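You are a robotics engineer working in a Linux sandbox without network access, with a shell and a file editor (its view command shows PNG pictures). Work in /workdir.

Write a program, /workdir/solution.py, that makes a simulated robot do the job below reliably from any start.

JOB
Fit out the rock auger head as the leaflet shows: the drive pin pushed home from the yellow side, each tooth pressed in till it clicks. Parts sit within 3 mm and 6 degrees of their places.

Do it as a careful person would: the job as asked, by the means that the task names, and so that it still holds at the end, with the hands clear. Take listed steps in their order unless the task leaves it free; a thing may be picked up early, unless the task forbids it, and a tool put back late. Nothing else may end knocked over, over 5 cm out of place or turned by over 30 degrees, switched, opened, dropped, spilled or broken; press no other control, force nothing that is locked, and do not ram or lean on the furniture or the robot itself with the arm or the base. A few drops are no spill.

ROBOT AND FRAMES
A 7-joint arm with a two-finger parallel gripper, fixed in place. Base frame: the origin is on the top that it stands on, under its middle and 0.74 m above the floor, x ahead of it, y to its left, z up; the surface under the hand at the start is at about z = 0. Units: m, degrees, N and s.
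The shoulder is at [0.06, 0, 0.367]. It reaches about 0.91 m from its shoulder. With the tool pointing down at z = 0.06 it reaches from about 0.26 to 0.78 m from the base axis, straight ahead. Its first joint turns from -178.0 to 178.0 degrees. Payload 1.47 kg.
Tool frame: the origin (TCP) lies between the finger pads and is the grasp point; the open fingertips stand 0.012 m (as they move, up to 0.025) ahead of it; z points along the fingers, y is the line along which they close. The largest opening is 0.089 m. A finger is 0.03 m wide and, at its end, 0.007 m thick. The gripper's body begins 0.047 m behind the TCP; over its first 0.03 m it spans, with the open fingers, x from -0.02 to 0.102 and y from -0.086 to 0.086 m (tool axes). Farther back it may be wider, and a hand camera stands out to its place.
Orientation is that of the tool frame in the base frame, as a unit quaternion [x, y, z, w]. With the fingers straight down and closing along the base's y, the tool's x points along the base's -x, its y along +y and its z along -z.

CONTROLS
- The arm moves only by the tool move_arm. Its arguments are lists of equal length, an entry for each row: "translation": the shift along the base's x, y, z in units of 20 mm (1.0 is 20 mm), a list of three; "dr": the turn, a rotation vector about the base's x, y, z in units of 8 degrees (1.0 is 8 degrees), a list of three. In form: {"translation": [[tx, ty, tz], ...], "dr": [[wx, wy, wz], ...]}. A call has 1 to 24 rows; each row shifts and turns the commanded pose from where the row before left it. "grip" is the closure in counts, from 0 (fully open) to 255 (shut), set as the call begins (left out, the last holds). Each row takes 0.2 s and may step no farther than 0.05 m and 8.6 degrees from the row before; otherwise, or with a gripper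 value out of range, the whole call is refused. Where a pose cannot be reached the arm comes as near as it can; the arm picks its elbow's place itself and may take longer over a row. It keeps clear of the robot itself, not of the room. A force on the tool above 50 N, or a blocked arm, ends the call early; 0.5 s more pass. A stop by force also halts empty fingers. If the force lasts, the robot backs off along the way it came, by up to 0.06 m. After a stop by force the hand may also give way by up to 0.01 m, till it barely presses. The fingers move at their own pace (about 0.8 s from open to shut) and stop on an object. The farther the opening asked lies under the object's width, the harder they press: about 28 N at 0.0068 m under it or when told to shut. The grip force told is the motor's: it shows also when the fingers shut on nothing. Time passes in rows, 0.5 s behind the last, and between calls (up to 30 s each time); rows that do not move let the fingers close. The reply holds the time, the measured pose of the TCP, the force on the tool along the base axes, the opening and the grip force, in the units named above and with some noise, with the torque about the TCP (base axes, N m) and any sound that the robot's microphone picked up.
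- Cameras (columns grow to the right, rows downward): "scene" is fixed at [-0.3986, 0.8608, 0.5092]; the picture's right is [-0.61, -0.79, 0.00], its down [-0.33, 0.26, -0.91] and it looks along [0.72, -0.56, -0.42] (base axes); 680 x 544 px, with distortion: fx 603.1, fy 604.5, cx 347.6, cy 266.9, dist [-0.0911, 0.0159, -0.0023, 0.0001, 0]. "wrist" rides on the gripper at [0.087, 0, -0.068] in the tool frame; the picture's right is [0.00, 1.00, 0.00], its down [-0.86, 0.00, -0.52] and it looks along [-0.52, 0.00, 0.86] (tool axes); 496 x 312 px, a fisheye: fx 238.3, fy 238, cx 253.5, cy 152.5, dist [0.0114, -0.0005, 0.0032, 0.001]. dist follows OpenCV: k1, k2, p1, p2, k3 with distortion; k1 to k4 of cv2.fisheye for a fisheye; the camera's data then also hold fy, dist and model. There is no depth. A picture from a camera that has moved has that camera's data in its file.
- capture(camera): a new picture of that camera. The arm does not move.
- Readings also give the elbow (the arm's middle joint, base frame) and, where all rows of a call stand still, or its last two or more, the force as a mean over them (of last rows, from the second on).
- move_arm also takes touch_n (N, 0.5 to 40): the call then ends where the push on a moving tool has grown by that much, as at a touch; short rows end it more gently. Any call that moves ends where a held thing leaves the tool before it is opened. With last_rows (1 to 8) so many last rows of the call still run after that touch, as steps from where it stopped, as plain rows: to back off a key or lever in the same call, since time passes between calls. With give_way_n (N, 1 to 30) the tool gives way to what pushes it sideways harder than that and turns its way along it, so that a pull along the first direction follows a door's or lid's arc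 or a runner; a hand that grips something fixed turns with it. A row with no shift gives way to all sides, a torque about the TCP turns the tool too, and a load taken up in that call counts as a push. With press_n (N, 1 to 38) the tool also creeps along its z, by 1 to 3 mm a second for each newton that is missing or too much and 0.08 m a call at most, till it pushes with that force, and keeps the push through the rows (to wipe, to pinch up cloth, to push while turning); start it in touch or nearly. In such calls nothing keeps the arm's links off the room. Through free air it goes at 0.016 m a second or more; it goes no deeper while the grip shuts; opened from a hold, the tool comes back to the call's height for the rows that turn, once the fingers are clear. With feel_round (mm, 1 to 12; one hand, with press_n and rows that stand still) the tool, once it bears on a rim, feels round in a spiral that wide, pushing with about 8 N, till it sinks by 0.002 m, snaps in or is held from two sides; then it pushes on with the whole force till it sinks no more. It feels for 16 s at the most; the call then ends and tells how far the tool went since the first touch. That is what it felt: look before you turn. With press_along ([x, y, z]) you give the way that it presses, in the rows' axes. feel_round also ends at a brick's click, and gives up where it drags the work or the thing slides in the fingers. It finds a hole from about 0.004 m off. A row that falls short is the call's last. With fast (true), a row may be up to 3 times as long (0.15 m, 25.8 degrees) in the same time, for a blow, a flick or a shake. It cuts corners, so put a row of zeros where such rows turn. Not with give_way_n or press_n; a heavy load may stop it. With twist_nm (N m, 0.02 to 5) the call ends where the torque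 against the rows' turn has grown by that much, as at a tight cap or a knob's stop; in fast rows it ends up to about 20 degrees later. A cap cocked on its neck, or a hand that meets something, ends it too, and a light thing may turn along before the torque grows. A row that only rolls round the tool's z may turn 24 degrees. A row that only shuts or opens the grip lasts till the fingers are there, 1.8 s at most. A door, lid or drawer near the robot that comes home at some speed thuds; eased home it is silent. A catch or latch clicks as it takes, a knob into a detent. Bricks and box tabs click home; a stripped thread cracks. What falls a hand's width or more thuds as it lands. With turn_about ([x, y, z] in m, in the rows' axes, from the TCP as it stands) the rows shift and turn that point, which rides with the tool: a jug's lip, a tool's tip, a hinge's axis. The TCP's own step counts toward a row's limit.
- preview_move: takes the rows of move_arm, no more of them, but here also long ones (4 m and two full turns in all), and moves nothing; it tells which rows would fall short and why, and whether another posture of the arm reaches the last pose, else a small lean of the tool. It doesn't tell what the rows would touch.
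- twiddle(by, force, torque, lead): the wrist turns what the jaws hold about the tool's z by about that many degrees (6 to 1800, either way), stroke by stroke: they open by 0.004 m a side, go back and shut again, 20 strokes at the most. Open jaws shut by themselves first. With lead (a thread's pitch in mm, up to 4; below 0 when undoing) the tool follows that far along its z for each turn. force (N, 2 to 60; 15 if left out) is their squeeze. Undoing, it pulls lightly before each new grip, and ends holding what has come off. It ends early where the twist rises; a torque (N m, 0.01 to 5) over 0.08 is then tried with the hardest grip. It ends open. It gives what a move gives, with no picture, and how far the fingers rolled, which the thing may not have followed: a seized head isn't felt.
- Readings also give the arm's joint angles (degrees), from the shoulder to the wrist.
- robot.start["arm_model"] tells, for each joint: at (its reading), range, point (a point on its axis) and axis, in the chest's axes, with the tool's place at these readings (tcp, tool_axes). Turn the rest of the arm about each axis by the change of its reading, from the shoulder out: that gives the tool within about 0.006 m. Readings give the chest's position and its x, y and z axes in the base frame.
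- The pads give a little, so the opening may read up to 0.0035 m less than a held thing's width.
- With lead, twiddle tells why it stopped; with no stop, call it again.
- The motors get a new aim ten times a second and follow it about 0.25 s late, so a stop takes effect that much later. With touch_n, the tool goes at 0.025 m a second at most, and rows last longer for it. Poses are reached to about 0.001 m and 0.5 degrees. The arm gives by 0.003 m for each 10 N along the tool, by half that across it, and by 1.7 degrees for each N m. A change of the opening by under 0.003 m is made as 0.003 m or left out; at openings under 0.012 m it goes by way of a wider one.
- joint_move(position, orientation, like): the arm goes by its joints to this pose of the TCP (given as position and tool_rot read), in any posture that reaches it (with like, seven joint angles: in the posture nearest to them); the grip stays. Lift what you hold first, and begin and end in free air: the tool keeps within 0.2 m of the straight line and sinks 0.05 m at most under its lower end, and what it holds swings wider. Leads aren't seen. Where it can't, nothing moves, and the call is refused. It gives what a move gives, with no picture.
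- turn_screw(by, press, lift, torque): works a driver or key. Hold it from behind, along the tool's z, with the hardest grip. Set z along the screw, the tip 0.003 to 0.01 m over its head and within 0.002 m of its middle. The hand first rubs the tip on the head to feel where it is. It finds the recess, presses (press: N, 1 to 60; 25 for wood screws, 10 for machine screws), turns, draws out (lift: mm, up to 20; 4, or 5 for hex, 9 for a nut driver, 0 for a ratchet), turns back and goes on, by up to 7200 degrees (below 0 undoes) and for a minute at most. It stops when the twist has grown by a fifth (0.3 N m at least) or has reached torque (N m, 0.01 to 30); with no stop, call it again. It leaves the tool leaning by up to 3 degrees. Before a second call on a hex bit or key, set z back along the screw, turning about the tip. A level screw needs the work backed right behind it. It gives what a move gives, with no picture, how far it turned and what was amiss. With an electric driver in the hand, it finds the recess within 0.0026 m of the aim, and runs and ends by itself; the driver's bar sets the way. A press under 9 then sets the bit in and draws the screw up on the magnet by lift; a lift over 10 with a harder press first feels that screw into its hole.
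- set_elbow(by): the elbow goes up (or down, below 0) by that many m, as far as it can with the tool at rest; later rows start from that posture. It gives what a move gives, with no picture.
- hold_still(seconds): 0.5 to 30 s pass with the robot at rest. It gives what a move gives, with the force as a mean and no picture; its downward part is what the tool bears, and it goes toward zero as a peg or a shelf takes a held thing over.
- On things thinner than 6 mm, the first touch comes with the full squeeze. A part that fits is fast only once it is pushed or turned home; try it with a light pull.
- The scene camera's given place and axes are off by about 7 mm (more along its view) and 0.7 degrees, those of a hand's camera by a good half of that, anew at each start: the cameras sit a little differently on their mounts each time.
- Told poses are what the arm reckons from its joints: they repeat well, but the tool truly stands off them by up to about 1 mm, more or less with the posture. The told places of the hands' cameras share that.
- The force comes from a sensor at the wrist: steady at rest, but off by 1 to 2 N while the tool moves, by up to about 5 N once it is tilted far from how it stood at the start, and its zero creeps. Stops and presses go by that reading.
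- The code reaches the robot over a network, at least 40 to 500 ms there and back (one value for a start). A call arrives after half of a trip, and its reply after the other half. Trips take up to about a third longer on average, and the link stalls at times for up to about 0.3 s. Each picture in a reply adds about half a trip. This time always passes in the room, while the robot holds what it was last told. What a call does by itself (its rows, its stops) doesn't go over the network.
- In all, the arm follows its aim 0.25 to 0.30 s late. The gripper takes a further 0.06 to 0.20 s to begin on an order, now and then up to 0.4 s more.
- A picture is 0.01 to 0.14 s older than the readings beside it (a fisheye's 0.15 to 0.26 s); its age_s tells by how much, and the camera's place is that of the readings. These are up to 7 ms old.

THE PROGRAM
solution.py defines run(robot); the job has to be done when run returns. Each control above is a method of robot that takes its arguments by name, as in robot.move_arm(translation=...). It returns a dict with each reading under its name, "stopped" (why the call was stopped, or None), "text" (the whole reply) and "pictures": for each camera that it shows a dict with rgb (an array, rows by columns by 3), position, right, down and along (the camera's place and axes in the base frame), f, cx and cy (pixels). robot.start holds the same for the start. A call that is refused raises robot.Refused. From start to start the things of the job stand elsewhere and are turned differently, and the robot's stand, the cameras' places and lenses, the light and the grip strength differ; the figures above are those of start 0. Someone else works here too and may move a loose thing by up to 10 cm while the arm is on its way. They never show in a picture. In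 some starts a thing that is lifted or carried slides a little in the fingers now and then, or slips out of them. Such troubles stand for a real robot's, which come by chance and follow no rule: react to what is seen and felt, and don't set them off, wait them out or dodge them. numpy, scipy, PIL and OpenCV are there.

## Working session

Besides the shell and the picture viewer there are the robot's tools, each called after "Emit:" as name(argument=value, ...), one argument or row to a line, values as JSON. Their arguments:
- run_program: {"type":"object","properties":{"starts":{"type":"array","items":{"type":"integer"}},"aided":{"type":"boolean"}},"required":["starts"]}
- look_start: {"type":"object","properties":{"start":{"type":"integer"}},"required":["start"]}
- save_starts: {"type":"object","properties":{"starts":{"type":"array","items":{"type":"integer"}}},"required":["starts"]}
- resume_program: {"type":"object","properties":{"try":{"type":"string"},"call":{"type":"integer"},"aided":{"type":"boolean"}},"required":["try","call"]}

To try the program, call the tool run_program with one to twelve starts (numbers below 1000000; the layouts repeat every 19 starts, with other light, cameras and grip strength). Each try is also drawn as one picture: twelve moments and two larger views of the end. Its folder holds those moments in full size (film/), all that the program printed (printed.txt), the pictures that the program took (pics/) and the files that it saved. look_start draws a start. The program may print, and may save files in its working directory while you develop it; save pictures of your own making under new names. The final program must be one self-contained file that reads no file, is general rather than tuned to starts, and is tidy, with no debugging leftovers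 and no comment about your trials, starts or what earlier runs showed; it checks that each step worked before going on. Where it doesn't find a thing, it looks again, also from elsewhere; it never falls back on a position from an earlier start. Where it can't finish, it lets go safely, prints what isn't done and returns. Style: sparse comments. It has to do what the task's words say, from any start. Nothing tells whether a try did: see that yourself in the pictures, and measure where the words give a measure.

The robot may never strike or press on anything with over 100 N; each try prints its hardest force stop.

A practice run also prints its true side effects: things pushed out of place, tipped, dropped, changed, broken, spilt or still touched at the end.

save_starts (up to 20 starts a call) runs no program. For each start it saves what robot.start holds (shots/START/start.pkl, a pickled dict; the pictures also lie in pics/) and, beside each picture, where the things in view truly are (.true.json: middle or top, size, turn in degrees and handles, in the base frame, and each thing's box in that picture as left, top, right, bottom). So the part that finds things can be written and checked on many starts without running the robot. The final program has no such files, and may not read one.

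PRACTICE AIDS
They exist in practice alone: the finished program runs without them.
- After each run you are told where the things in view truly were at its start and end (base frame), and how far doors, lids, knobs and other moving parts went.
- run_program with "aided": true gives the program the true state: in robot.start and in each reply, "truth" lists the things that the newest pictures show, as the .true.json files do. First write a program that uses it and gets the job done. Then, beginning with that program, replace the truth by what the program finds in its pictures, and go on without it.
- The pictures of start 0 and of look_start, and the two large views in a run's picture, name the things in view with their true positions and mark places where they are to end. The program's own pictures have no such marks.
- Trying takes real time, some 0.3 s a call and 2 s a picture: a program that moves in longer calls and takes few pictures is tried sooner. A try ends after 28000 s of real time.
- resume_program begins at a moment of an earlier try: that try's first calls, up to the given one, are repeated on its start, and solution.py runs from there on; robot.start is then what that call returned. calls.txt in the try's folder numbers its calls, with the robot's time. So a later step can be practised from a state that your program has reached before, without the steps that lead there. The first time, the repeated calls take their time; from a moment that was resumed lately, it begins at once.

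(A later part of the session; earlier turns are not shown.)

```bash
cd /workdir; cat src/p1_geometry* src/p2_shapes* src/p3_arm*
```

```text
"""Fits out the rock auger head: collar, pilot point, drive pin, four sleeves, four teeth."""
import collections
import contextlib
import functools
import itertools

import cv2
import numpy as np
from scipy.spatial.transform import Rotation

MM = 1e-3
EX, EY, EZ = np.eye(3)
DOWN = np.diag([-1.0, 1.0, -1.0])


class Trouble(Exception):
    """A step did not work out."""


class NoWay(Trouble):
    """A pose cannot be had."""


class Stuck(Exception):
    """The job cannot go on."""


# ---------------------------------------------------------------- geometry

def unit(v):
    v = np.asarray(v, float)
    return v / (np.linalg.norm(v, axis=-1, keepdims=True) + 1e-12)


def spin(vector):
    return Rotation.from_rotvec(vector, degrees=True).as_matrix()


def spin_of(R):
    return Rotation.from_matrix(R).as_rotvec(degrees=True)


def angle(a, b):
    return np.degrees(np.arccos(np.clip(np.dot(unit(a), unit(b)), -1, 1)))


def swing(a, b):
    """The least rotation that takes direction a to b."""
    return spin(unit(np.cross(a, b)) * angle(a, b))


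def pose(p=(0, 0, 0), R=None):
    T = np.eye(4)
    T[:3, 3] = p
    if R is not None:
        T[:3, :3] = R
    return T


def turned(axis, degrees):
    return pose(R=spin(np.asarray(axis, float) * degrees))


def shifted(T, by):
    T = T.copy()
    T[..., :3, 3] += by
    return T


def inv(T):
    return np.linalg.inv(T)


def apply(T, P):
    return P @ np.swapaxes(T[..., :3, :3], -1, -2) + (T[..., None, :3, 3] if T.ndim > 2 else T[:3, 3])


def apart(A, B):
    return np.linalg.norm(A[:3, 3] - B[:3, 3]), np.linalg.norm(spin_of(A[:3, :3] @ B[:3, :3].T))


def heading_of(T):
    return np.degrees(np.arctan2(T[1, 0], T[0, 0]))


def between(A, B, share):
    turn = spin_of(B[:3, :3] @ A[:3, :3].T)
    return pose(A[:3, 3] + share * (B[:3, 3] - A[:3, 3]), spin(turn * share) @ A[:3, :3])


class Loft:
    """A convex piece between two level outlines, round (size: radius) or rectangular (half sides), in mm."""

    def __init__(self, colour, z0, z1, size0, size1=None, at=None):
        self.colour, self.round = colour, np.isscalar(size0)
        self.at = np.eye(4) if at is None else at
        self.z = np.array([z0, z1]) * MM
        self.size = np.array([size0, size0 if size1 is None else size1], float) * MM
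        t = np.arange(16) * np.pi / 8
        outline = np.c_[np.cos(t), np.sin(t)] * 1.01 if self.round else np.array([[1, -1], [1, 1], [-1, 1], [-1, -1]])
        low, high = (apply(self.at, np.c_[outline * s, np.full(len(outline), z)]) for s, z in zip(self.size, self.z))
        sides = unit(np.cross(np.roll(low, -1, 0) - low, high - low))
        self.normals = np.vstack([sides, -self.at[:3, 2], self.at[:3, 2]])
        self.offsets = np.sum(self.normals * np.vstack([low, low[0], high[0]]), 1)
        self.rings = np.array([low, high])
        self.corners = np.vstack([low, high])
        self.middle = self.corners.mean(0)
        self.radius = np.linalg.norm(self.corners - self.middle, axis=1).max()

    def distance(self, P):
        return (self.normals @ P.T - self.offsets[:, None]).max(0)

    def hit(self, origin, rays):
        """How far each ray goes till it meets the piece."""
        slope = self.normals @ rays.T
        t = (self.offsets - self.normals @ origin)[:, None] / np.where(np.abs(slope) < 1e-9, 1e-9, slope)
        enter, leave = np.where(slope < 0, t, -np.inf).max(0), np.where(slope >= 0, t, np.inf).min(0)
        return np.where((enter < leave) & (enter > 0), enter, np.inf)

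    def skin(self, step):
        def across(a, b):
            return np.linspace(a, b, int(np.ceil(np.linalg.norm(b - a, axis=-1).max() / step)) + 1)

        low, high = self.rings
        ring = np.concatenate([across(self.rings[:, i - 1], self.rings[:, i])[1:] for i in range(len(low))])
        points = [across(ring[:, 0], ring[:, 1]).reshape(-1, 3)]
        for end in (low, high):
            bounds = (end.mean(0) + 0 * end, end) if self.round else (across(end[0], end[1]), across(end[3], end[2]))
            points.append(across(*bounds)[1:-1].reshape(-1, 3))
        return np.vstack(points)


def box(colour, x, y, z, at=None):
    middle = pose([np.mean(x) * MM, np.mean(y) * MM, 0])
    return Loft(colour, z[0], z[1], (np.ptp(x) / 2, np.ptp(y) / 2), at=middle if at is None else at @ middle)


class Shape:
    """Lofts, the holes that show in them (middle, axis, radius in mm) and the skin used against collisions."""

    def __init__(self, lofts, holes=(), step=None):
        self.lofts = lofts
        self.holes = [(np.array(c, float) * MM, unit(a), r * MM) for c, a, r in holes]
        self.corners = np.vstack([piece.corners for piece in lofts])
        self.middle = (self.corners.min(0) + self.corners.max(0)) / 2
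        self.radius = np.linalg.norm(self.corners - self.middle, axis=1).max()
        self.points = np.vstack([piece.skin(step * MM) for piece in lofts]) if step else None


class Body:
    """A shape at a pose, with how well it suited the pictures and, for a loose part, how and on what level it rests."""
    share = count = score = merit = vote = floor = 0
    spread = None

    def __init__(self, kind, T, shape=None):
        self.kind, self.T, self.shape = kind, T, shape or SHAPES[kind]

    @property
    def middle(self):
        return apply(self.T, self.shape.middle)

    @property
    def axis(self):
        return self.T[:3, 2]

    def distance(self, P, far):
        """Distance of points from the body, capped at far."""
        out = np.full(len(P), far)
        near = np.flatnonzero(np.sum((P - self.middle) ** 2, 1) < (self.shape.radius + far) ** 2)
        local = apply(inv(self.T), P[near])
        for piece in self.shape.lofts if len(near) else ():
            i = np.flatnonzero(np.sum((local - piece.middle) ** 2, 1) < (piece.radius + far) ** 2)
            if len(i):
                out[near[i]] = np.minimum(out[near[i]], piece.distance(local[i]))
        return out

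    def hits(self, origin, rays):
        """Distance along each ray to each loft."""
        origin, rays = apply(inv(self.T), origin), rays @ self.T[:3, :3]
        out = np.full((len(self.shape.lofts), len(rays)), np.inf)
        for k, piece in enumerate(self.shape.lofts):
            to = piece.middle - origin
            i = np.flatnonzero(to @ to - (rays @ to) ** 2 < piece.radius ** 2)
            if len(i):
                out[k, i] = piece.hit(origin, rays[i])
        return out


# ---------------------------------------------------------------- the things (mm; a part's z points out of its seat)

def pocket(side, top, heading):
    return turned(EZ, side) @ pose(np.array(top) * MM) @ turned(EZ, heading) @ turned(EY, 22)


def flight(side, bearing):
    at = turned(EZ, side + bearing) @ pose(min(62 + 0.205 * bearing, 73) * MM * EZ) @ turned(EY, 90)
    half = 7.5 if bearing < 50 else 5.5
    return Loft('grey', 26, 106.5, (half, 7.5), (half, 29), at)


COUNTS = {'collar': 1, 'pilot': 1, 'pin': 1, 'sleeve': 4, 'tooth': 4}
NAMES = {'collar': 'wear collar', 'pilot': 'pilot point', 'pin': 'drive pin', 'sleeve': 'wear sleeve', 'tooth': 'tooth'}
# The head's x points to its yellow side.
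POCKETS = [pocket(side, top, heading) for side in (0, 180)
           for top, heading in (((31.1, -52.9, 119.5), 17.3), ((-19.8, -84.7, 119.5), -23.0))]
WEDGE = np.array([[30, -5.3, 65.3], [106.2, -18.9, 65.0], [106.2, 18.9, 69.1], [30, 5.3, 68.3]]) * MM
WEDGE_LINE = np.linspace([40, 0, 72], [100, 0, 72], 7) * MM
LEAFLET_LEAN = turned(EY, -30)

SHAPES = {
    'collar': Shape([Loft('steel', 0, 10, 28)], [((0, 0, 10), EZ, 18)], step=6),
    'pilot': Shape([Loft('orange', 0, 43.5, (18.9, 18.9)), Loft('orange', 43.5, 76, (18.9, 18.9), (7, 7)),
                    Loft('carbide', 76, 86, 5.8, 1.5)],
                   [((19, 0, 22), EX, 5.5), ((-19, 0, 22), -EX, 5.5)], step=7),
    'pin': Shape([Loft('steel', 0.5, 42, 4.5), Loft('red', 42.2, 61.8, (7.7, 7.7))], step=6),
    'sleeve': Shape([Loft('brass', 0, 28, 11.5), Loft('brass', 28, 37, 17)],
                    [((0, 0, 37), EZ, 8.2), ((0, 0, 0), -EZ, 8.2)], step=6),
    'tooth': Shape([Loft('dark', 0, 26.4, 7.5), Loft('blue', 26.4, 32, 13.8), Loft('blue', 32, 36, 10.2),
                    Loft('blue', 36, 48.5, 12.6), Loft('blue', 48.5, 66, 12.6, 6.3),
                    Loft('carbide', 66, 74, 5.6, 1)], step=6),
    'head': Shape([box('navy', (-70, 70), (-70, 70), (0, 14)), Loft('grey', 0, 92, 28), Loft('grey', 92, 140, (12, 12))]
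                  + [Loft('grey', -48, 0, 18.9, at=T) for T in POCKETS]
                  + [flight(side, bearing) for side in (0, 180) for bearing in range(-35, 130, 30)]),
    'block': Shape([Loft('white', 0, 25, (51, 51)), Loft('tab', 0, 4, (51, 67))],
                   [((x, y, 25), EZ, 8.2) for x in (-31, 31) for y in (-31, 31)]),
    'leaflet': Shape([box('white', (-3, 0), (-210, 210), (0, 305), LEAFLET_LEAN),
                      box('foot', (-193, -2), (-210, 210), (0, 3))]),
    'stand': Shape([box('black', (-135, 137), (-129, 216), (68, 100)), Loft('grey', 0, 70, 95, at=pose([0.04, 0, 0])),
                    Loft('black', 100, 1200, 28, at=pose([-0.095, 0.172, 0]))]),
    'column': Shape([Loft('white', 100, 300, 62, at=pose([0.06, 0, 0])),
                     Loft('white', 290, 430, 85, at=pose([0.06, 0, 0]))]),
}

# ---------------------------------------------------------------- the arm

FULL_OPENING = 0.0888
FIXED = [Body('stand', np.eye(4)), Body('column', np.eye(4))]


def crank(opening):
    return np.arccos((35.47 - (FULL_OPENING - opening) / MM / 2) / 55)


def tip_reach(opening):
    """How far the fingertips stand ahead of the TCP."""
    return (55 * np.sin(crank(opening)) - 29.6) * MM


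def bar(a, b, half):
    along = unit(np.subtract(b, a))
    return Loft('black', 0, np.linalg.norm(np.subtract(b, a)), half, at=pose(np.array(a) * MM, swing(EZ, along)))


class Hand:
    """The gripper at one opening: its shape, and skin points with the margin that each needs."""
    made = {}

    @classmethod
    def at(cls, opening):
        key = round(opening / MM)
        if key not in cls.made:
            cls.made[key] = cls(key * MM)
        return cls.made[key]

    def __init__(self, opening):
        w, e, a = opening / MM / 2, tip_reach(opening) / MM, crank(opening) - np.radians(31.5)
        knee = (35 + 49 * np.cos(a), -91 + 49 * np.sin(a))
        fingers, links = [], []
        for s in (-1, 1):
            fingers += [box('black', (-15, 15), (s * w, s * (w + 7)), (e - 38, e)),
                        box('black', (-9, 9), (s * (w + 7), s * (w + 13.5)), (e - 40, e - 10))]
            joints = [(0, s * (w + 10), e - 46), (0, s * (w + 26), e - 61), (0, s * knee[0], knee[1]), (0, s * 35, -91)]
            links += [box('black', (-16, 16), (s * (w + 2), s * (w + 17)), (e - 70, e - 38))]
            links += [bar(p, q, (8, 7)) for p, q in zip(joints, joints[1:])]
        body = [Loft('white', -85, -47, (32, 56), (21, 54)), Loft('white', -150, -85, (39, 48), (34, 56)),
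                Loft('white', -245, -150, 48), box('black', (-58, -30), (-21, 21), (-122, -80)),
                box('black', (74, 108), (-17, 17), (-102, -65)), bar((35, 0, -126), (90, 0, -85), (6, 8))]
        self.shape = Shape(fingers + links)
        groups = [(fingers, 4.5, 0), (links, 9, 2), (body, 14, 5)]
        skins = [np.vstack([piece.skin(step * MM) for piece in pieces]) for pieces, step, _ in groups]
        self.points = np.vstack(skins)
        self.margins = np.concatenate([np.full(len(p), group[2] * MM) for p, group in zip(skins, groups)])
        self.corners = np.vstack([piece.corners for piece in fingers + links + body])


def clearance(Ts, points, bodies, margins=0.0, far=0.02, table=True):
    """For each pose, the least room between the points and the bodies."""
    P = apply(Ts, points)
    flat = P.reshape(-1, 3)
    room = np.minimum(flat[:, 2], far) if table else np.full(len(flat), far)
    low, high = flat.min(0), flat.max(0)
    for body in bodies:
        if np.linalg.norm(np.clip(body.middle, low, high) - body.middle) < body.shape.radius + far:
            room = np.minimum(room, body.distance(flat, far))
    return (room.reshape(P.shape[:2]) - margins).min(1)


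def hand_room(Ts, opening, bodies, far=0.02, table=True):
    hand = Hand.at(opening)
    return clearance(Ts, hand.points, bodies, hand.margins, far, table)


class Kinematics:
    def __init__(self, start):
        model, chest = start['arm_model'], np.array(start['chest position'])
        self.at, self.limits = np.array(model['at']), np.array(model['range'])
        self.points, self.axes = np.array(model['point']) + chest, unit(model['axis'])
        self.tool = pose(model['tcp'] + chest, Rotation.from_matrix(np.array(model['tool_axes']).T).as_matrix())
        self.cross = [np.cross(np.eye(3), a) for a in self.axes]

    def chain(self, Q):
        """Tool poses, joint points and joint axes for rows of joint angles."""
        turn = np.radians(Q - self.at)
        R, t = np.tile(np.eye(3), (len(Q), 1, 1)), np.zeros((len(Q), 3))
        points, axes = np.zeros((2, len(Q), 7, 3))
        for j, K in enumerate(self.cross):
            points[:, j], axes[:, j] = R @ self.points[j] + t, R @ self.axes[j]
            R = R @ (np.eye(3) + np.sin(turn[:, j, None, None]) * K + (1 - np.cos(turn[:, j, None, None])) * (K @ K))
            t = points[:, j] - R @ self.points[j]
        T = np.tile(np.eye(4), (len(Q), 1, 1))
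        T[:, :3, :3], T[:, :3, 3] = R, t
        return T @ self.tool, points, axes

    def seed(self, Ts, elbow):
        wrist = Ts[:, :3, 3] - 0.247 * Ts[:, :3, 2] - self.points[1]
        azimuth = np.degrees(np.arctan2(wrist[:, 1], wrist[:, 0]))
        out = np.clip(np.hypot(wrist[:, 0], wrist[:, 1]), 0.25, 0.7)
        Q = np.zeros((len(Ts), 7)) + [0, 0, elbow, 0, 0, 50, 0]
        Q[:, 1], Q[:, 3] = 150 * (out - 0.36), 140 - 200 * (out - 0.3)
        Q[:, 0] = azimuth - 0.85 * elbow
        local = np.swapaxes(self.chain(Q)[0][:, :3, :3], 1, 2) @ Ts[:, :3, :3]
        Q[:, 6] = np.degrees(np.arctan2(local[:, 1, 0] - local[:, 0, 1], local[:, 0, 0] + local[:, 1, 1]))
        return Q

    def solve(self, Ts, Q, rounds=20):
        """Joint angles for tool poses, with the third joint kept as it is in Q."""
        Q, free = Q.copy(), [0, 1, 3, 4, 5, 6]
        miss, live = np.zeros(len(Q)), np.arange(len(Q))
        for _ in range(rounds):
            T, points, axes = self.chain(Q[live])
            turn = Rotation.from_matrix(Ts[live, :3, :3] @ np.swapaxes(T[:, :3, :3], 1, 2)).as_rotvec()
            error = np.c_[Ts[live, :3, 3] - T[:, :3, 3], 0.25 * turn]
            miss[live] = np.linalg.norm(error, axis=1)
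            J = np.concatenate([np.cross(axes, T[:, None, :3, 3] - points), 0.25 * axes], 2)[:, free]
            step = np.degrees(np.linalg.solve(J @ np.swapaxes(J, 1, 2) + 1e-4 * np.eye(6), J @ error[..., None]))[..., 0]
            Q[np.ix_(live, free)] += step / np.maximum(1, np.abs(step).max(1, keepdims=True) / 20)
            Q[:, 3] = np.maximum(Q[:, 3], 26)
            live = live[miss[live] > 1e-4]
            if not len(live):
                break
        return Q, miss < 5e-4

    def strain(self, Q):
        """0 for an easy posture, more near limits, the stretched arm, the straight wrist or the stand; inf beyond."""
        gap = np.minimum(Q - self.limits[:, 0], self.limits[:, 1] - Q)
        _, points, axes = self.chain(Q)
        spheres = [(points[:, 3], 0.075), (points[:, 4], 0.06), (points[:, 6], 0.05)]
        spheres += [(points[:, 4] - t * axes[:, 4], 0.05) for t in (0.08, 0.16, 0.24, 0.32)]
        room = np.min([FIXED[0].distance(p, 0.2) - r for p, r in spheres]
                      + [FIXED[1].distance(p, 0.2) - r for p, r in spheres[1:4]], 0)
        slack = np.c_[(gap[:, [0, 1, 2, 4, 5, 6]].min(1) - 8) / 25, (gap[:, 3] - 5) / 12, (Q[:, 3] - 31) / 18,
                      (np.abs(Q[:, 5]) - 6) / 22, (room - 0.005) / 0.04]
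        return np.where(slack.min(1) > 0, np.sum((1 - np.minimum(slack, 1)) ** 2, 1) + 0.3 * (Q[:, 5] < 0), np.inf)

    def link_room(self, Q, bodies):
        _, points, axes = self.chain(Q)
        spheres = [(points[:, 4], 0.075), (points[:, 6], 0.06)]
        spheres += [(points[:, 4] - t * axes[:, 4], 0.055) for t in (0.08, 0.16, 0.24)]
        return np.min([np.minimum(b.distance(p, 0.12), p[:, 2]) - r for p, r in spheres for b in bodies or FIXED[:1]], 0)

    def reach(self, chains, bodies=()):
        """Postures along chains of poses (n, k, 4, 4) and the strain of each chain."""
        best, cost = np.zeros(chains.shape[:2] + (7,)), np.full(len(chains), np.inf)
        for elbow in (0, 35, -35):
            i = np.flatnonzero(cost > 0.4)
            if not len(i):
                break
            Q, path, total = self.seed(chains[i, 0], elbow), [], np.full(len(i), 0.2 * (elbow != 0))
            worst = np.zeros(len(i))
            for k in range(chains.shape[1]):
                last, ok, live = Q, np.zeros(len(i), bool), np.isfinite(total + worst)
                Q = Q.copy()
                if live.any():
                    Q[live], ok[live] = self.solve(chains[i[live], k], Q[live], 12 if k else 24)
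                if k:
                    total += np.maximum(np.abs(Q - last).max(1) - 35, 0) / 25
                if ok.any():
                    worst[ok] = np.maximum(worst[ok], self.strain(Q[ok]))
                    ok[ok] = self.link_room(Q[ok], bodies) > 0
                total[~ok] = np.inf
                path.append(Q)
            better = total + worst < cost[i]
            best[i[better]], cost[i[better]] = np.stack(path, 1)[better], (total + worst)[better]
        return best, cost


class Arm:
    """Moves of the tool. T is its measured pose, aim the pose that it was last sent to, wake its place a moment ago."""

    def __init__(self, robot):
        self.robot, self.kin = robot, Kinematics(robot.start)
        self.clicks = 0
        self.note(robot.start)
        self.aim, self.arrivals, self.wake = self.T, 1, self.T[:3, 3]

    def note(self, reply):
        self.reply = reply
        self.T = pose(reply['position'], Rotation.from_quat(reply['tool_rot']).as_matrix())
        self.q, self.opening = np.array(reply['joint angles']), reply['grip_width']
        self.clicks += any(word in str(reply.get('heard', '')) for word in ('snap', 'click'))

    def rows(self, poses):
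        poses = [self.aim] + list(poses)
        return {'translation': [((b[:3, 3] - a[:3, 3]) / 0.02).tolist() for a, b in zip(poses, poses[1:])],
                'dr': [(spin_of(b[:3, :3] @ a[:3, :3].T) / 8).tolist() for a, b in zip(poses, poses[1:])]}

    def allows(self, poses):
        try:
            return 'fall short' not in self.robot.preview_move(**self.rows(poses))['text']
        except self.robot.Refused:
            return False

    def send(self, poses, **options):
        """One call of rows; tells whether the tool got there. The scatter of arrivals is averaged out of the aim."""
        self.note(self.robot.move_arm(**self.rows(poses + poses[-1:]), **options))
        shift, turn = apart(self.T, poses[-1])
        self.arrivals = 1 if self.reply['stopped'] or shift > 0.003 or turn > 2 else min(self.arrivals + 1, 4)
        self.aim = between(poses[-1], self.T, 1 / self.arrivals)
        self.wake = poses[max(np.argmin([apart(self.T, T)[0] for T in poses]) - 5, 0)][:3, 3]
        return not self.reply['stopped'] and shift < 0.008 and turn < 4

    def follow(self, poses, step=0.04, **options):
        """Runs through the poses, easing in and out."""
        poses = [self.aim] + list(poses)
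        spans = [max(d / step, a / 7.5, 1e-6) for d, a in map(apart, poses, poses[1:])]
        marks = np.r_[0, np.cumsum(spans)]
        pace = np.r_[0.5, np.ones(int(marks[-1])), 0.6, 0.25]
        dense = []
        for s in np.cumsum(pace) / pace.sum() * marks[-1]:
            k = min(np.searchsorted(marks, s, 'right') - 1, len(spans) - 1)
            dense.append(between(poses[k], poses[k + 1], (s - marks[k]) / spans[k]))
        while dense:
            chunk, dense = dense[:23], dense[23:]
            if not self.send(chunk, **options):
                return False
            if dense and max(np.divide(apart(self.aim, dense[0]), (0.049, 8.4))) > 1:
                dense.insert(0, between(self.aim, dense[0], 0.5))
        return True

    def go(self, poses, step=0.02, **options):
        if not self.follow(poses, step, **options):
            if self.reply['stopped']:
                raise Trouble('a move was cut short: ' + self.reply['stopped'])
            raise NoWay('the arm fell short')

    def touch(self, poses, force=4, step=0.003):
        """Runs through the poses till something is met; tells whether it was."""
        return not self.follow(poses, step, touch_n=force)

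    def press(self, direction, force, seconds, **options):
        self.note(self.robot.move_arm(**self.rows([self.aim] * round(seconds / 0.2)), press_n=force,
                                      press_along=direction.tolist(), **options))
        self.aim, self.arrivals = self.T, 1

    def ease(self, direction):
        """Takes the push off after a press."""
        self.press(direction, 1.5, 1.4, give_way_n=2)

    def grip(self, opening):
        counts = int(np.clip(round(255 * (1 - opening / FULL_OPENING)), 0, 255))
        self.note(self.robot.move_arm(**self.rows([self.aim] * 2), grip=counts))
        self.settle()

    def settle(self):
        """Waits till the fingers are at rest."""
        for _ in range(4):
            before = self.opening
            self.note(self.robot.move_arm(**self.rows([self.aim])))
            if abs(self.opening - before) < 0.0012:
                break

    def room(self, Q, bodies, load):
        """For rows of joint angles, the least room round the hand, its load and the arm."""
        Ts = self.kin.chain(Q)[0]
        free = np.minimum(hand_room(Ts, self.opening, bodies + FIXED, 0.04), self.kin.link_room(Q, bodies) + 0.02)
        return free if load is None else np.minimum(free, clearance(Ts, load, bodies + FIXED, far=0.04))

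    def route(self, goal, bodies, load):
        """A path in joint space on which hand, load and arm stay clear; a load is kept low."""
        def via(share, height, aside=np.zeros(3)):
            q = self.q + share * (goal - self.q)
            T = shifted(self.kin.chain(q[None])[0], aside)
            flat = T[0, :2, 3] - self.kin.points[1, :2]
            T[0, :2, 3] += unit(flat) * (np.clip(np.linalg.norm(flat), 0.3, 0.64) - np.linalg.norm(flat))
            T[0, 2, 3] = max(T[0, 2, 3], height)
            return self.kin.solve(T, q[None])[0][0]

        def ways():
            yield []
            across = unit(np.cross(EZ, self.kin.chain(goal[None])[0][0, :3, 3] - self.T[:3, 3]))
            for height in (0.13, 0.17, 0.21, 0.25, 0.32, 0.4):
                for shares in ([0.7], [0.4], [0.4, 1], [0, 0.6], [0, 1]):
                    yield [via(share, height) for share in shares]
                for aside in () if load is None else (0.08, -0.08, 0.16, -0.16):
                    for shares in ([0.6], [0.35, 0.85]):
                        yield [via(share, height, aside * across) for share in shares]
            for aside in (spin(EZ * a) @ [0.05, 0, 0.02] for a in range(0, 360, 60)):
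                yield [via(0, 0, aside), via(0, 0.3, aside), via(1, 0.3)]
                yield [via(0, 0.3), via(1, 0.3, aside), via(1, 0, aside)]

        room = functools.partial(self.room, bodies=bodies, load=load)
        ends, best = room(np.array([self.q, goal])), (-1, None)
        least = min(ends.min() - 0.001, 0.004)
        for way in ways():
            stops = [self.q] + way + [goal]
            Q = np.vstack([np.linspace(a, b, int(max(np.abs(b - a) / [2, 2, 2, 2.5, 5, 4, 8])) + 2)[1:]
                           for a, b in zip(stops, stops[1:])])
            if (way and np.isinf(self.kin.strain(np.array(way))).any()) or room(Q[::-6]).min() < least:
                continue
            P, free = self.kin.chain(Q)[0][:, :3, 3], room(Q)
            want = np.min([np.full(len(P), 0.025)] + [end - 0.001 + 0.2 * np.linalg.norm(P - p, axis=1)
                                                     for end, p in zip(ends, (self.T[:3, 3], P[-1]))], 0)
            if (free - want).min() >= 0:
                return Q
            if free.min() > least and (free - want).min() > best[0]:
                best = ((free - want).min(), Q)
        if best[1] is None:
            raise NoWay('no clear way')
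        return best[1]

    def set_posture(self, q, T, bodies, load):
        """Changes the posture at the pose T. The tool swerves in a move by joints, so the steps are small and checked."""
        count = int(np.abs(q - self.q).max() / (20 if load is None else 12)) + 2
        stops, solved = self.kin.solve(np.tile(T, (count, 1, 1)), np.linspace(self.q, q, count))
        if not solved.all() or np.abs(np.diff(stops, axis=0)).max() > 35:
            stops = np.array([self.q, q])
        room = self.room(np.linspace(stops[:-1], stops[1:], 48 // len(stops) + 3).reshape(-1, 7), bodies, load)
        if room.min() < 0.75 * min(room[0], room[-1]):
            return
        with contextlib.suppress(self.robot.Refused):
            for stop in stops[1:]:
                self.note(self.robot.joint_move(position=T[:3, 3].tolist(), like=stop.tolist(),
                                                orientation=Rotation.from_matrix(T[:3, :3]).as_quat().tolist()))
                self.aim, self.arrivals = (T, 3) if apart(self.T, T)[0] < 0.003 else (self.T, 1)

    def travel(self, q, T, bodies, load=None):
        """Goes round everything to the pose T, in the posture q."""
        poses = list(self.kin.chain(self.route(q, bodies, load))[0][:-1]) + [T]
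        if not self.allows(poses[::-(len(poses) // 20 + 1)][::-1]):
            raise NoWay('the arm cannot go that way')
        self.go(poses, 0.04 if load is None else 0.02)
        if np.abs(self.q - q).max() > 25:
            self.set_posture(q, T, bodies, load)
```

```bash
cd /workdir; cat src/p6_scene* src/p5_finding*
```

```text
# ---------------------------------------------------------------- knowing the table

class Scene:
    """Takes pictures and keeps track of where everything is."""

    def __init__(self, robot, arm):
        self.robot, self.arm = robot, arm
        self.mount = inv(arm.T) @ Shot(robot.start['pictures']['wrist']).T
        self.fix, self.gain = np.eye(4), None
        self.head = self.block = self.leaflet = None
        self.loose, self.fitted, self.ground = [], [], None

    def fixtures(self):
        return [b for b in (self.head, self.block, self.leaflet) if b is not None] + self.fitted

    def bodies(self, but=None):
        return [b for b in self.fixtures() + self.loose if b is not but]

    def missing(self, kind):
        return COUNTS[kind] - sum(b.kind == kind for b in self.fitted + self.loose)

    def shoot(self):
        shot = Shot(self.robot.capture(camera='wrist')['pictures']['wrist'], self.arm.opening)
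        shot.tool = pose(self.arm.T[:3, 3], shot.T[:3, :3] @ self.mount[:3, :3].T)
        shot.T = shot.tool @ self.mount @ self.fix
        shot.balance(WOOD / np.median(shot.wood(), 0) if self.gain is None else self.gain)
        return shot

    def visit(self, poses, costs, load=None):
        """Travels to the best of the poses that can be had."""
        arm = self.arm
        Q, strain = arm.kin.reach(poses[:, None], self.bodies())
        costs = costs + strain + np.abs(Q[:, 0] - arm.q).max(1) / 250
        tries = 0
        for i in np.argsort(costs)[:min(np.isfinite(costs).sum(), 80)]:
            if hand_room(poses[i:i + 1], arm.opening, self.bodies() + FIXED, 0.03)[0] > 0.015 and tries < 6:
                try:
                    return arm.travel(Q[i, 0], poses[i], self.bodies(), load)
                except NoWay:
                    tries += 1
        raise NoWay('no place to look from')

    def view(self, target, distance, towards=-EZ):
        """A picture of the target, looking as nearly in the given direction as is easy."""
        looks = [-EZ] + [spin(EZ * a) @ spin(EY * b) @ -EZ for b in (15, 30, 45) for a in range(0, 360, 45)]
        cameras = np.array([pose(target - distance * d, swing(-EZ, d) @ spin(EZ * roll) @ DOWN @ spin(-EX * 8))
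                            for d in looks for roll in range(0, 360, 30)])
        poses = cameras @ inv(self.mount)
        lean = np.degrees(np.arccos(-poses[:, 2, 2]))
        self.visit(poses, np.repeat([angle(d, towards) / 25 for d in looks], 12) + (lean / 45) ** 2)
        return self.shoot()

    def views(self, wishes):
        shots = []
        for wish in wishes:
            with contextlib.suppress(NoWay):
                shots.append(self.view(*wish))
        return shots

    def seat_views(self):
        head = self.head.T
        return self.views((head[:3, 3] + 0.13 * EZ, 0.26, -spin(EZ * a) @ head[:3, 0] - EZ) for a in (80, 0, -80))

    def seek_head(self):
        hints = []
        for name in ('wrist', 'scene'):
            shot = Shot(self.robot.start['pictures'][name])
            shot.balance(WOOD / np.median(shot.wood(), 0))
            hints.append(find_head(shot))
        places = [T[:3, 3] for score, T in sorted(hints, key=lambda h: -h[0]) if score > 0.6]
        places += [spin(EZ * a) @ [0.48, 0, 0] for a in (0, 40, -40, 80, -80)]
        for place in places:
            shot = self.view(place, 0.5)
            score, T = find_head(shot)
            if score > 0.75:
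                self.head = Body('head', T)
                self.leaflet = Body('leaflet', T @ pose([-0.16, 0, 0]))
                X = apply(T, np.array(list(itertools.product(range(5, 25), range(-25, 25), [0]))) / 100)
                seen = shot.sees(X, [self.head])
                self.gain = WOOD / np.median(shot.sample(shot.raw, shot.project(X[None, seen]))[0], 0)
                shot.balance(self.gain)
                return shot
        raise Trouble('the auger head was not found')

    def ring(self):
        """Four close pictures of the head, with the hand turned a quarter each time."""
        over = self.head.T[:3, 3] + 0.215 * EZ
        outward = np.degrees(np.arctan2(over[1], over[0] - 0.06))
        shots, turns = [], np.array([0, -15, 15])
        for roll in np.array([135, 45, -45, -135]) * (1 if self.arm.q[6] > 0 else -1):
            poses = [pose(over, spin(EZ * (outward + 180 - roll + t)) @ DOWN) for t in turns]
            self.visit(np.array(poses), np.abs(turns) / 15)
            shots.append(self.shoot())
        return shots

    def survey(self):
        """Finds everything, and with it the camera's true place on the hand."""
        self.fix, self.block, self.loose = np.eye(4), None, []
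        shots = [self.seek_head()]
        head, centre = self.head, self.head.T[:3, 3].copy()
        shots += [self.view(apply(head.T, np.array([0.04, y, 0])), 0.45) for y in (-0.24, 0.24)]
        self.leaflet = self.insist('leaflet', lambda: find_leaflet(shots, head), 0.4, shots, [(-0.18, 0.15), (-0.18, -0.15)])
        shots += self.ring()
        for _ in range(3):
            self.fix = self.fix @ fit([head], [(8, 8, 0, 0, 0, 3)], shots, [], (9, 7, 5, 3, 2, 1.5),
                                      mount=(4, 4, 5, 0.4, 0.4, 0.4))
        if head.share < 0.6:
            raise Trouble('the auger head does not look as expected')
        self.block = self.insist('block', lambda: find_block(shots, self.fixtures()), 0.55, shots,
                                 [(0, 0.25), (0.25, 0), (0, -0.25)])
        self.update(shots, centre, 0.55)
        bodies = [head, self.block] + self.loose
        self.fix = self.fix @ fit(bodies, [(3, 3, 0, 0, 0, 1)] * 2 + [ON_TOP] * len(self.loose), shots,
                                  [self.leaflet] + FIXED, (3, 2, 1.5), mount=(3, 3, 3, 0.4, 0.4, 0.4))
        hull = cv2.convexHull(np.array([b.middle[:2] for b in bodies], np.float32))
        span = np.arange(-0.9, 0.9, 0.02)
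        self.ground = np.array([(x, y, 0) for x in span for y in span if cv2.pointPolygonTest(hull, (x, y), False) > 0])

    def insist(self, name, finder, enough, shots, places):
        """Runs a finder, adding pictures of further places by the head till its score is enough."""
        for place in places + [None]:
            score, body = finder()
            if score > enough:
                return body
            if place:
                shots.append(self.view(apply(self.head.T, np.r_[place, 0]), 0.45))
        raise Trouble('the %s was not found' % name)

    def update(self, shots, centre, reach):
        """Brings the loose parts round the centre up to date; returns those that the pictures confirm."""
        unseen, confirmed = [], []
        for part in list(self.loose):
            others, trial = self.bodies(part) + FIXED, Body(part.kind, part.T)
            windows = windows_on(part.kind, part.middle, shots, others, 0.008)
            score, seen = (v[0] for v in agreement(part, windows))
            if np.linalg.norm(part.middle - centre) > reach or seen < 0.5:
                unseen.append(part)
                continue
            fit([trial], [part.spread if len(windows) > 1 else ON_TOP], [w.shot for w in windows], others, (4, 2.5, 1.5))
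            good = convincing(trial, windows) and trial.score > score - 0.05
            if trial.merit < 0.55 and score > 0.3:
                rival = recognise(part.kind, np.r_[part.middle[:2], part.floor], shots, others)
                if rival and rival.merit > trial.merit + 0.15 and rival.count > 25:
                    trial, good = rival, True
            if good:
                if trial.count > 25:
                    part.T = trial.T
                if part.kind == 'pilot':
                    face_holes(part, shots, others)
                confirmed.append(part)
            elif score < 0.55:
                self.loose.remove(part)
        for kind in COUNTS:
            if self.missing(kind) or any(part.kind == kind for part in unseen):
                confirmed += self.discover(kind, shots, spots(kind, shots, self.fixtures(), centre, reach), unseen)
        return confirmed

    def unexplained(self, kind, places):
        known = [p.middle for p in self.loose + self.fitted if p.kind == kind]
        return [spot for spot in places if all(np.linalg.norm((p - spot)[:2]) > 0.018 for p in known)]

    def discover(self, kind, shots, places, unseen=(), spread=ON_TOP):
        """Adds the parts that show at the places, in the stead of missing ones or of unseen ones nearby."""
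        found = [recognise(kind, spot, shots, self.bodies() + FIXED, spread) for spot in self.unexplained(kind, places)]
        added = []
        for part in sorted(filter(None, found), key=lambda p: -p.merit):
            kin = sorted((p for p in self.loose if p.kind == kind), key=lambda p: np.linalg.norm(p.middle - part.middle))
            on_wedge = np.linalg.norm(WEDGE_LINE - apply(inv(self.head.T), part.middle), axis=1).min() < 0.02
            if (kin and np.linalg.norm(kin[0].middle - part.middle) < 0.02) or (kind == 'sleeve' and on_wedge):
                continue
            stale = [p for p in kin if p in unseen and np.linalg.norm(p.middle - part.middle) < 0.13]
            if stale and not self.missing(kind):
                self.loose.remove(stale[0])
            if self.missing(kind):
                self.loose.append(part)
                added.append(part)
        return added

    def examine(self, kind, spot):
        """Looks closely at a patch of the part's colour: the part may lie there askew or half hidden."""
        out = unit((spot - self.head.T[:3, 3]) * [1, 1, 0])
        shots = self.views((spot + 0.015 * EZ, 0.22, -spin(EZ * a) @ out - 1.3 * EZ) for a in (-60, 0, 60))
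        places = spots(kind, shots, self.fixtures(), spot, 0.06)[:2]
        return self.discover(kind, shots, places) or self.discover(kind, shots, places, spread=ASKEW)

    def search(self, kind, near=None):
        """Looks for a part that is missing: where it was last, on the head, all over the table, under the flight."""
        centre, lacking, shots, examined = self.head.T[:3, 3], self.missing(kind), [], []
        sides = [spin(EZ * a) @ self.head.T[:3, 0] for a in (0, 90, -90, 45, -45, 135, -135)]
        rounds = [[] if near is None else [(near * [1, 1, 0], 0.32, -EZ)],
                  [(centre + 0.06 * (side + EZ), 0.3, -side - 2 * EZ) for side in sides[:3]],
                  [(centre + 0.28 * side, 0.45, -EZ) for side in sides[:3] + sides[5:]],
                  [(centre + 0.09 * side, 0.28, -side - EZ) for side in sides]]
        for wishes in filter(None, rounds):
            shots += self.views(wishes)
            self.update(shots, centre, 0.65)
            for floor in (0.066, 0.014) if len(shots) > 2 else ():
                if self.missing(kind) >= lacking:
                    self.discover(kind, shots, spots(kind, shots, self.fitted, centre, 0.12, floor), spread=ASKEW)
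            for spot in self.unexplained(kind, spots(kind, shots, self.bodies(), centre, 0.65))[:2]:
                if self.missing(kind) >= lacking and all(np.linalg.norm(spot - other) > 0.04 for other in examined):
                    examined.append(spot)
                    self.examine(kind, spot)
            if self.missing(kind) < lacking:
                return True
        return False

    def standing_out(self, seat, shots):
        """How far a part stands out of its seat, or None if it does not show there."""
        part = Body(seat.kind, seat.T)
        starts = [(shifted(seat.T, gap * seat.axis), 2 * gap) for gap in np.arange(0, DEPTHS[seat.kind], 0.004)]
        best_fit(part, starts, (0.7, 0.7, 3, 0.7, 0.7, 1), shots, self.bodies(seat), seat.T[:3, :3])
        windows = windows_on(part.kind, part.middle + 0.012 * seat.axis, shots, self.bodies(seat), 0.015)
        if part.count > 12 and convincing(part, windows):
            return (part.middle - seat.middle) @ seat.axis

# ---------------------------------------------------------------- finding the things

# For each part: its main colour, that colour's height when at rest, and the radii of its patch as seen from above.
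PATCHES = {'collar': ('steel', 8, 17, 28), 'pilot': ('orange', 35, 0, 22), 'pin': ('red', 10, 0, 10),
           'sleeve': ('brass', 28, 0, 17), 'tooth': ('blue', 15, 0, 17)}
# How a part can rest on a level top (tilt and roll), the usual way first.
RESTS = {'collar': [(0, 0)], 'pilot': [(0, 0), (90, 0), (90, 90)], 'pin': [(86, 0), (180, 0)],
         'sleeve': [(0, 0), (180, 0), (79, 0)], 'tooth': [(93, 0), (0, 0)]}
ON_TOP, ASKEW = (3, 3, 0, 0, 0, 6), (4, 4, 5, 8, 8, 8)


def rectangle(x0, x1, y0, y1):
    return np.array([[x0, y0], [x1, y0], [x1, y1], [x0, y1]]) * MM


def find_leaflet(shots, head):
    around = [rectangle(4, 30, -230, 230), rectangle(-30, 4, 216, 250), rectangle(-30, 4, -250, -216)]
    ends = [rectangle(-25, -2, y, y + 30) for y in (-208, 178)]
    regions = [('white', [rectangle(-25, -2, -205, 205)], 2), ('white', ends, 1),
               ('white', around[:1], -2), ('white', around[1:], -1)]
    headings = heading_of(head.T) + np.arange(-30, 31, 2)
    score, T = match_level(shots, [head], regions, 0.005, apply(head.T, -0.18 * EX), 0.14, headings)
    leaflet = Body('leaflet', T)
    fit([leaflet], [(8, 8, 0, 0, 0, 2)], shots, [head] + FIXED, (6, 4, 2))
    return score, leaflet


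def find_block(shots, others):
    holes = [rectangle(x - 5, x + 5, y - 5, y + 5) for x in (-31, 31) for y in (-31, 31)]
    regions = [('white', [rectangle(-48, 48, -18, 18), rectangle(-18, 18, -48, 48)], 2), ('white', holes, -1),
               ('steel', [rectangle(-45, 45, y, y + 10) for y in (-64, 54)], 0.5),
               ('steel', [rectangle(x, x + 12, -45, 45) for x in (-68, 56)], -1)]
    score, T = match_level(shots, others, regions, 0.024, others[0].T[:3, 3], 0.45, range(0, 180, 5))
    block = Body('block', T)
    fit([block], [(5, 5, 0, 0, 0, 3)], shots, others + FIXED, (4, 2))
    return score, block


def resting(kind, tilt, roll):
    """A part at rest on the level z = 0, with its middle over the origin."""
    T, shape = turned(EY, tilt) @ turned(EZ, roll), SHAPES[kind]
    return shifted(T, -np.r_[apply(T, shape.middle)[:2], apply(T, shape.corners)[:, 2].min()])


def spots(kind, shots, others, centre, reach, floor=0.0, cell=0.003):
    """Places where a patch of the part's colour and size shows, the best first."""
    colour, z, inner, outer = PATCHES[kind]
    cells = 2 * int(reach / cell) + 1
    low = np.array(centre[:2]) - cell * (cells // 2)
    seen = level_map(shots, others, [colour], floor + z * MM, low, cells, cell, 0)[0]
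    r = np.hypot(*np.mgrid[-14:15, -14:15]) * cell / MM
    patch, rim = (r >= inner) & (r <= outer), (r < inner - 3) | ((r > outer + 4) & (r < outer + 12))
    score = cv2.filter2D(seen, -1, patch / patch.sum() - rim / rim.sum())
    peaks = np.argwhere((score >= cv2.dilate(score, np.ones((7, 7)))) & (score > 0.17))
    return [np.r_[low + cell * i, floor] for i in sorted(peaks, key=lambda i: -score[tuple(i)])[:COUNTS[kind] + 4]]


class Window:
    """The piece of a picture round one place, for comparing with drawings of a part."""

    def __init__(self, shot, kind, place, others, play):
        self.shot, self.key = shot, PATCHES[kind][0]
        distance = np.linalg.norm(place - shot.T[:3, 3])
        scale = 1.15 * shot.focal[0] / distance
        self.play, self.rim = int(play * scale) + 1, int(0.006 * scale) + 1
        self.half = int(SHAPES[kind].radius * scale) + self.rim + 1
        self.uv = shot.project(place).round()
        span = np.arange(-self.half - self.play, self.half + self.play + 1)
        uv = self.uv + np.stack(np.meshgrid(span, span), -1)
        self.clear = shot.inside(uv)
        if self.clear.any():
            self.clear[self.clear] = shot.free_run(shot.rays(uv[self.clear]), others) > distance - 0.005
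        self.clear = cv2.erode(self.clear.astype(np.float32), np.ones((3, 3)))
        colours = (self.key, SHAPES[kind].lofts[0].colour)
        self.main, self.second = (shot.sample(shot.likeness(c), uv) * self.clear for c in colours)

    def compare(self, body, shifts):
        """For each shift, as shares of the drawing: main colour met, spilt and seen; second colour met and seen."""
        shot, n = self.shot, 2 * self.half + 1
        origin, eye = shot.project(body.middle), apply(inv(body.T), shot.T[:3, 3])
        layers = [(p.colour, p.corners) for p in sorted(body.shape.lofts, key=lambda p: -abs(p.z.mean() - eye[2]))]
        layers += [('hole', circle(c, a, r)[0]) for c, a, r in body.shape.holes if (eye - c) @ a > 0]
        label = np.zeros((n, n), np.uint8)
        for colour, points in layers:
            uv = shot.project(apply(body.T, points)) - origin + self.half
            hull = cv2.convexHull(((uv - 0.5 * unit(uv - uv.mean(0))) * 16).astype(np.int32))
            cv2.fillConvexPoly(label, hull, {'hole': 2, 'dark': 3, 'steel': 3, self.key: 1}.get(colour, 4), shift=4)
        main, second = (label == 1).astype(np.uint8), label == 3
        rim = (cv2.dilate(main, np.ones((2 * self.rim + 1,) * 2)) > main) & ((label != 2) | (body.kind == 'collar'))
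        pairs = [(self.main, main), (self.main, rim), (self.clear, main), (self.second, second), (self.clear, second)]
        uv = shot.project(body.middle + shifts)[None] - self.uv + self.play
        area = np.float32(main.sum() + 1)
        return [shot.sample(cv2.matchTemplate(seen, drawn / area, cv2.TM_CCORR), uv)[0] for seen, drawn in pairs]


def agreement(body, windows, shifts=np.zeros((1, 3))):
    """How well the body suits the pictures (0 to 1), and in how many pictures' worth it is seen."""
    shares = [w.compare(body, shifts) for w in windows] + [np.zeros((5, len(shifts)))]
    met, spilt, seen, second_met, second_seen = np.sum(shares, 0)
    return 2 * met / (met + spilt + seen + 0.1) * (0.7 + 0.3 * (second_met + 0.01) / (second_seen + 0.01)), seen


def windows_on(kind, place, shots, others, play):
    windows = [Window(shot, kind, place, others, play) for shot in shots if shot.inside(shot.project(place), -15)]
    return [w for w in windows if w.clear.any()]


def convincing(part, windows):
    part.score, seen = (v[0] for v in agreement(part, windows))
    part.merit = part.score * part.share
    return seen > 0.4 and part.score > 0.45 and part.merit > 0.34


def face_holes(pilot, shots, others):
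    """Turns the pilot point by a quarter if the pictures so far show its cross hole in the other pair of faces."""
    patch = np.array([(0, y, z) for y in range(-7, 8) for z in range(-7, 8) if np.hypot(y, z) <= 7.5]) * MM
    vote = min(pilot.vote, 8)
    for shot, quarter in itertools.product(shots, range(4)):
        T = pilot.T @ turned(EZ, 90 * quarter) @ pose([0.019, 0, 0.022])
        to = shot.T[:3, 3] - T[:3, 3]
        pixels = 0.011 * shot.focal[0] * (to @ T[:3, 0]) / (to @ to)
        if pixels > 3 and shot.sees(apply(T, 1.15 * patch), others).all():
            colours = shot.sample(shot.rgb, shot.project(apply(T, patch)[None]))[0]
            plane = patch + EX
            uneven = np.linalg.norm((colours - plane @ np.linalg.lstsq(plane, colours, rcond=None)[0]).std(0))
            vote += (-1) ** quarter * np.clip(np.log2(uneven / np.linalg.norm(colours.mean(0)) / 0.05), -1, 1) * pixels
    pilot.vote = abs(vote)
    if vote < 0:
        pilot.T = pilot.T @ turned(EZ, 90)


def best_fit(part, starts, spread, shots, others, axes):
    """Fits the part from several poses (each with a handicap) and keeps the best."""
    trials = []
    for T, handicap in starts:
        trial = Body(part.kind, T)
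        fit([trial], [spread], shots, others, (5, 3, 2, 1.5), axes)
        trials.append((trial.count / (trial.count / max(trial.share, 0.01) + 10) - handicap, len(trials), trial))
    best = max(trials)[2]
    part.T, part.share, part.count = best.T, best.share, best.count


def fit_held(part, shot, others):
    """Fits a part in the fingers; tells whether it is far from where it should sit."""
    T, tool = part.T, shot.tool[:3, :3]
    axes = tool @ swing(EZ, (part.middle - shot.T[:3, 3]) @ tool * [1, 0, 1])
    pads = apply(shot.tool, (tip_reach(shot.opening) - 0.005) * EZ)

    def starts(tilts, slides):
        return [(nudged(shifted(T, slide * MM * T[:3, 2]), pads, axes, np.r_[0, 0, 0, 0, tilt, 0]),
                 0.1 * (tilt != 0) + abs(slide) / 400) for tilt in tilts for slide in slides]

    if part.kind == 'collar':
        best_fit(part, starts(range(-36, 37, 6), [0]), (1, 0.4, 0.4, 0.2, 3, 0.2), [shot], others, axes)
        return part.share < 0.62 or angle(part.axis, T[:3, 2]) > 7
    best_fit(part, starts([0], [0]), (1, 0.4, 0.4, 0.2, 1.2, 0.2), [shot], others, axes)
    astray = part.share < 0.25
    if astray:
        best_fit(part, starts(range(-32, 33, 8), range(-18, 19, 6)), (2, 0.4, 2, 0.2, 3, 0.2), [shot], others, axes)
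        if part.share < 0.5:
            part.T, astray = T, False
    if part.kind == 'pilot':
        face_holes(part, [shot], others)
    return astray and (apart(part.T, T)[0] > 0.004 or angle(part.axis, T[:3, 2]) > 7)


def recognise(kind, spot, shots, others, spread=ON_TOP):
    """The resting pose near the spot that suits the pictures best."""
    windows = windows_on(kind, spot + PATCHES[kind][1] * MM * EZ, shots, others, 0.03)
    shifts = np.array(list(itertools.product(*[np.arange(-0.021, 0.022, 0.0015)] * 2, [0])))
    drafts, found = [], []
    for tilt, roll in RESTS[kind]:
        headings = range(0, 360, 12) if tilt % 180 else range(0, 180, 10) if kind in ('pilot', 'pin') else [0]
        Ts = [pose(spot) @ turned(EZ, heading) @ resting(kind, tilt, roll) for heading in headings]
        scores = np.array([agreement(Body(kind, T), windows, shifts)[0] for T in Ts])
        i, j = np.unravel_index(scores.argmax(), scores.shape)
        drafts.append((scores[i, j], shifted(Ts[i], shifts[j])))
    for k, (score, T) in enumerate(drafts):
        if score > max(0.25, max(d[0] for d in drafts) - 0.15):
            part = Body(kind, T)
            part.spread, part.floor = spread, spot[2]
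            widths = (3, 2, 1.5) if spread is ON_TOP else (7, 5, 4, 3, 2, 1.5)
            fit([part], [spread], [w.shot for w in windows], others, widths)
            if convincing(part, windows):
                found.append((part.merit - 0.06 * (k > 0), k, part))
    part = max(found)[2] if found else None
    if part and kind == 'pilot':
        face_holes(part, shots, others)
    return part
```

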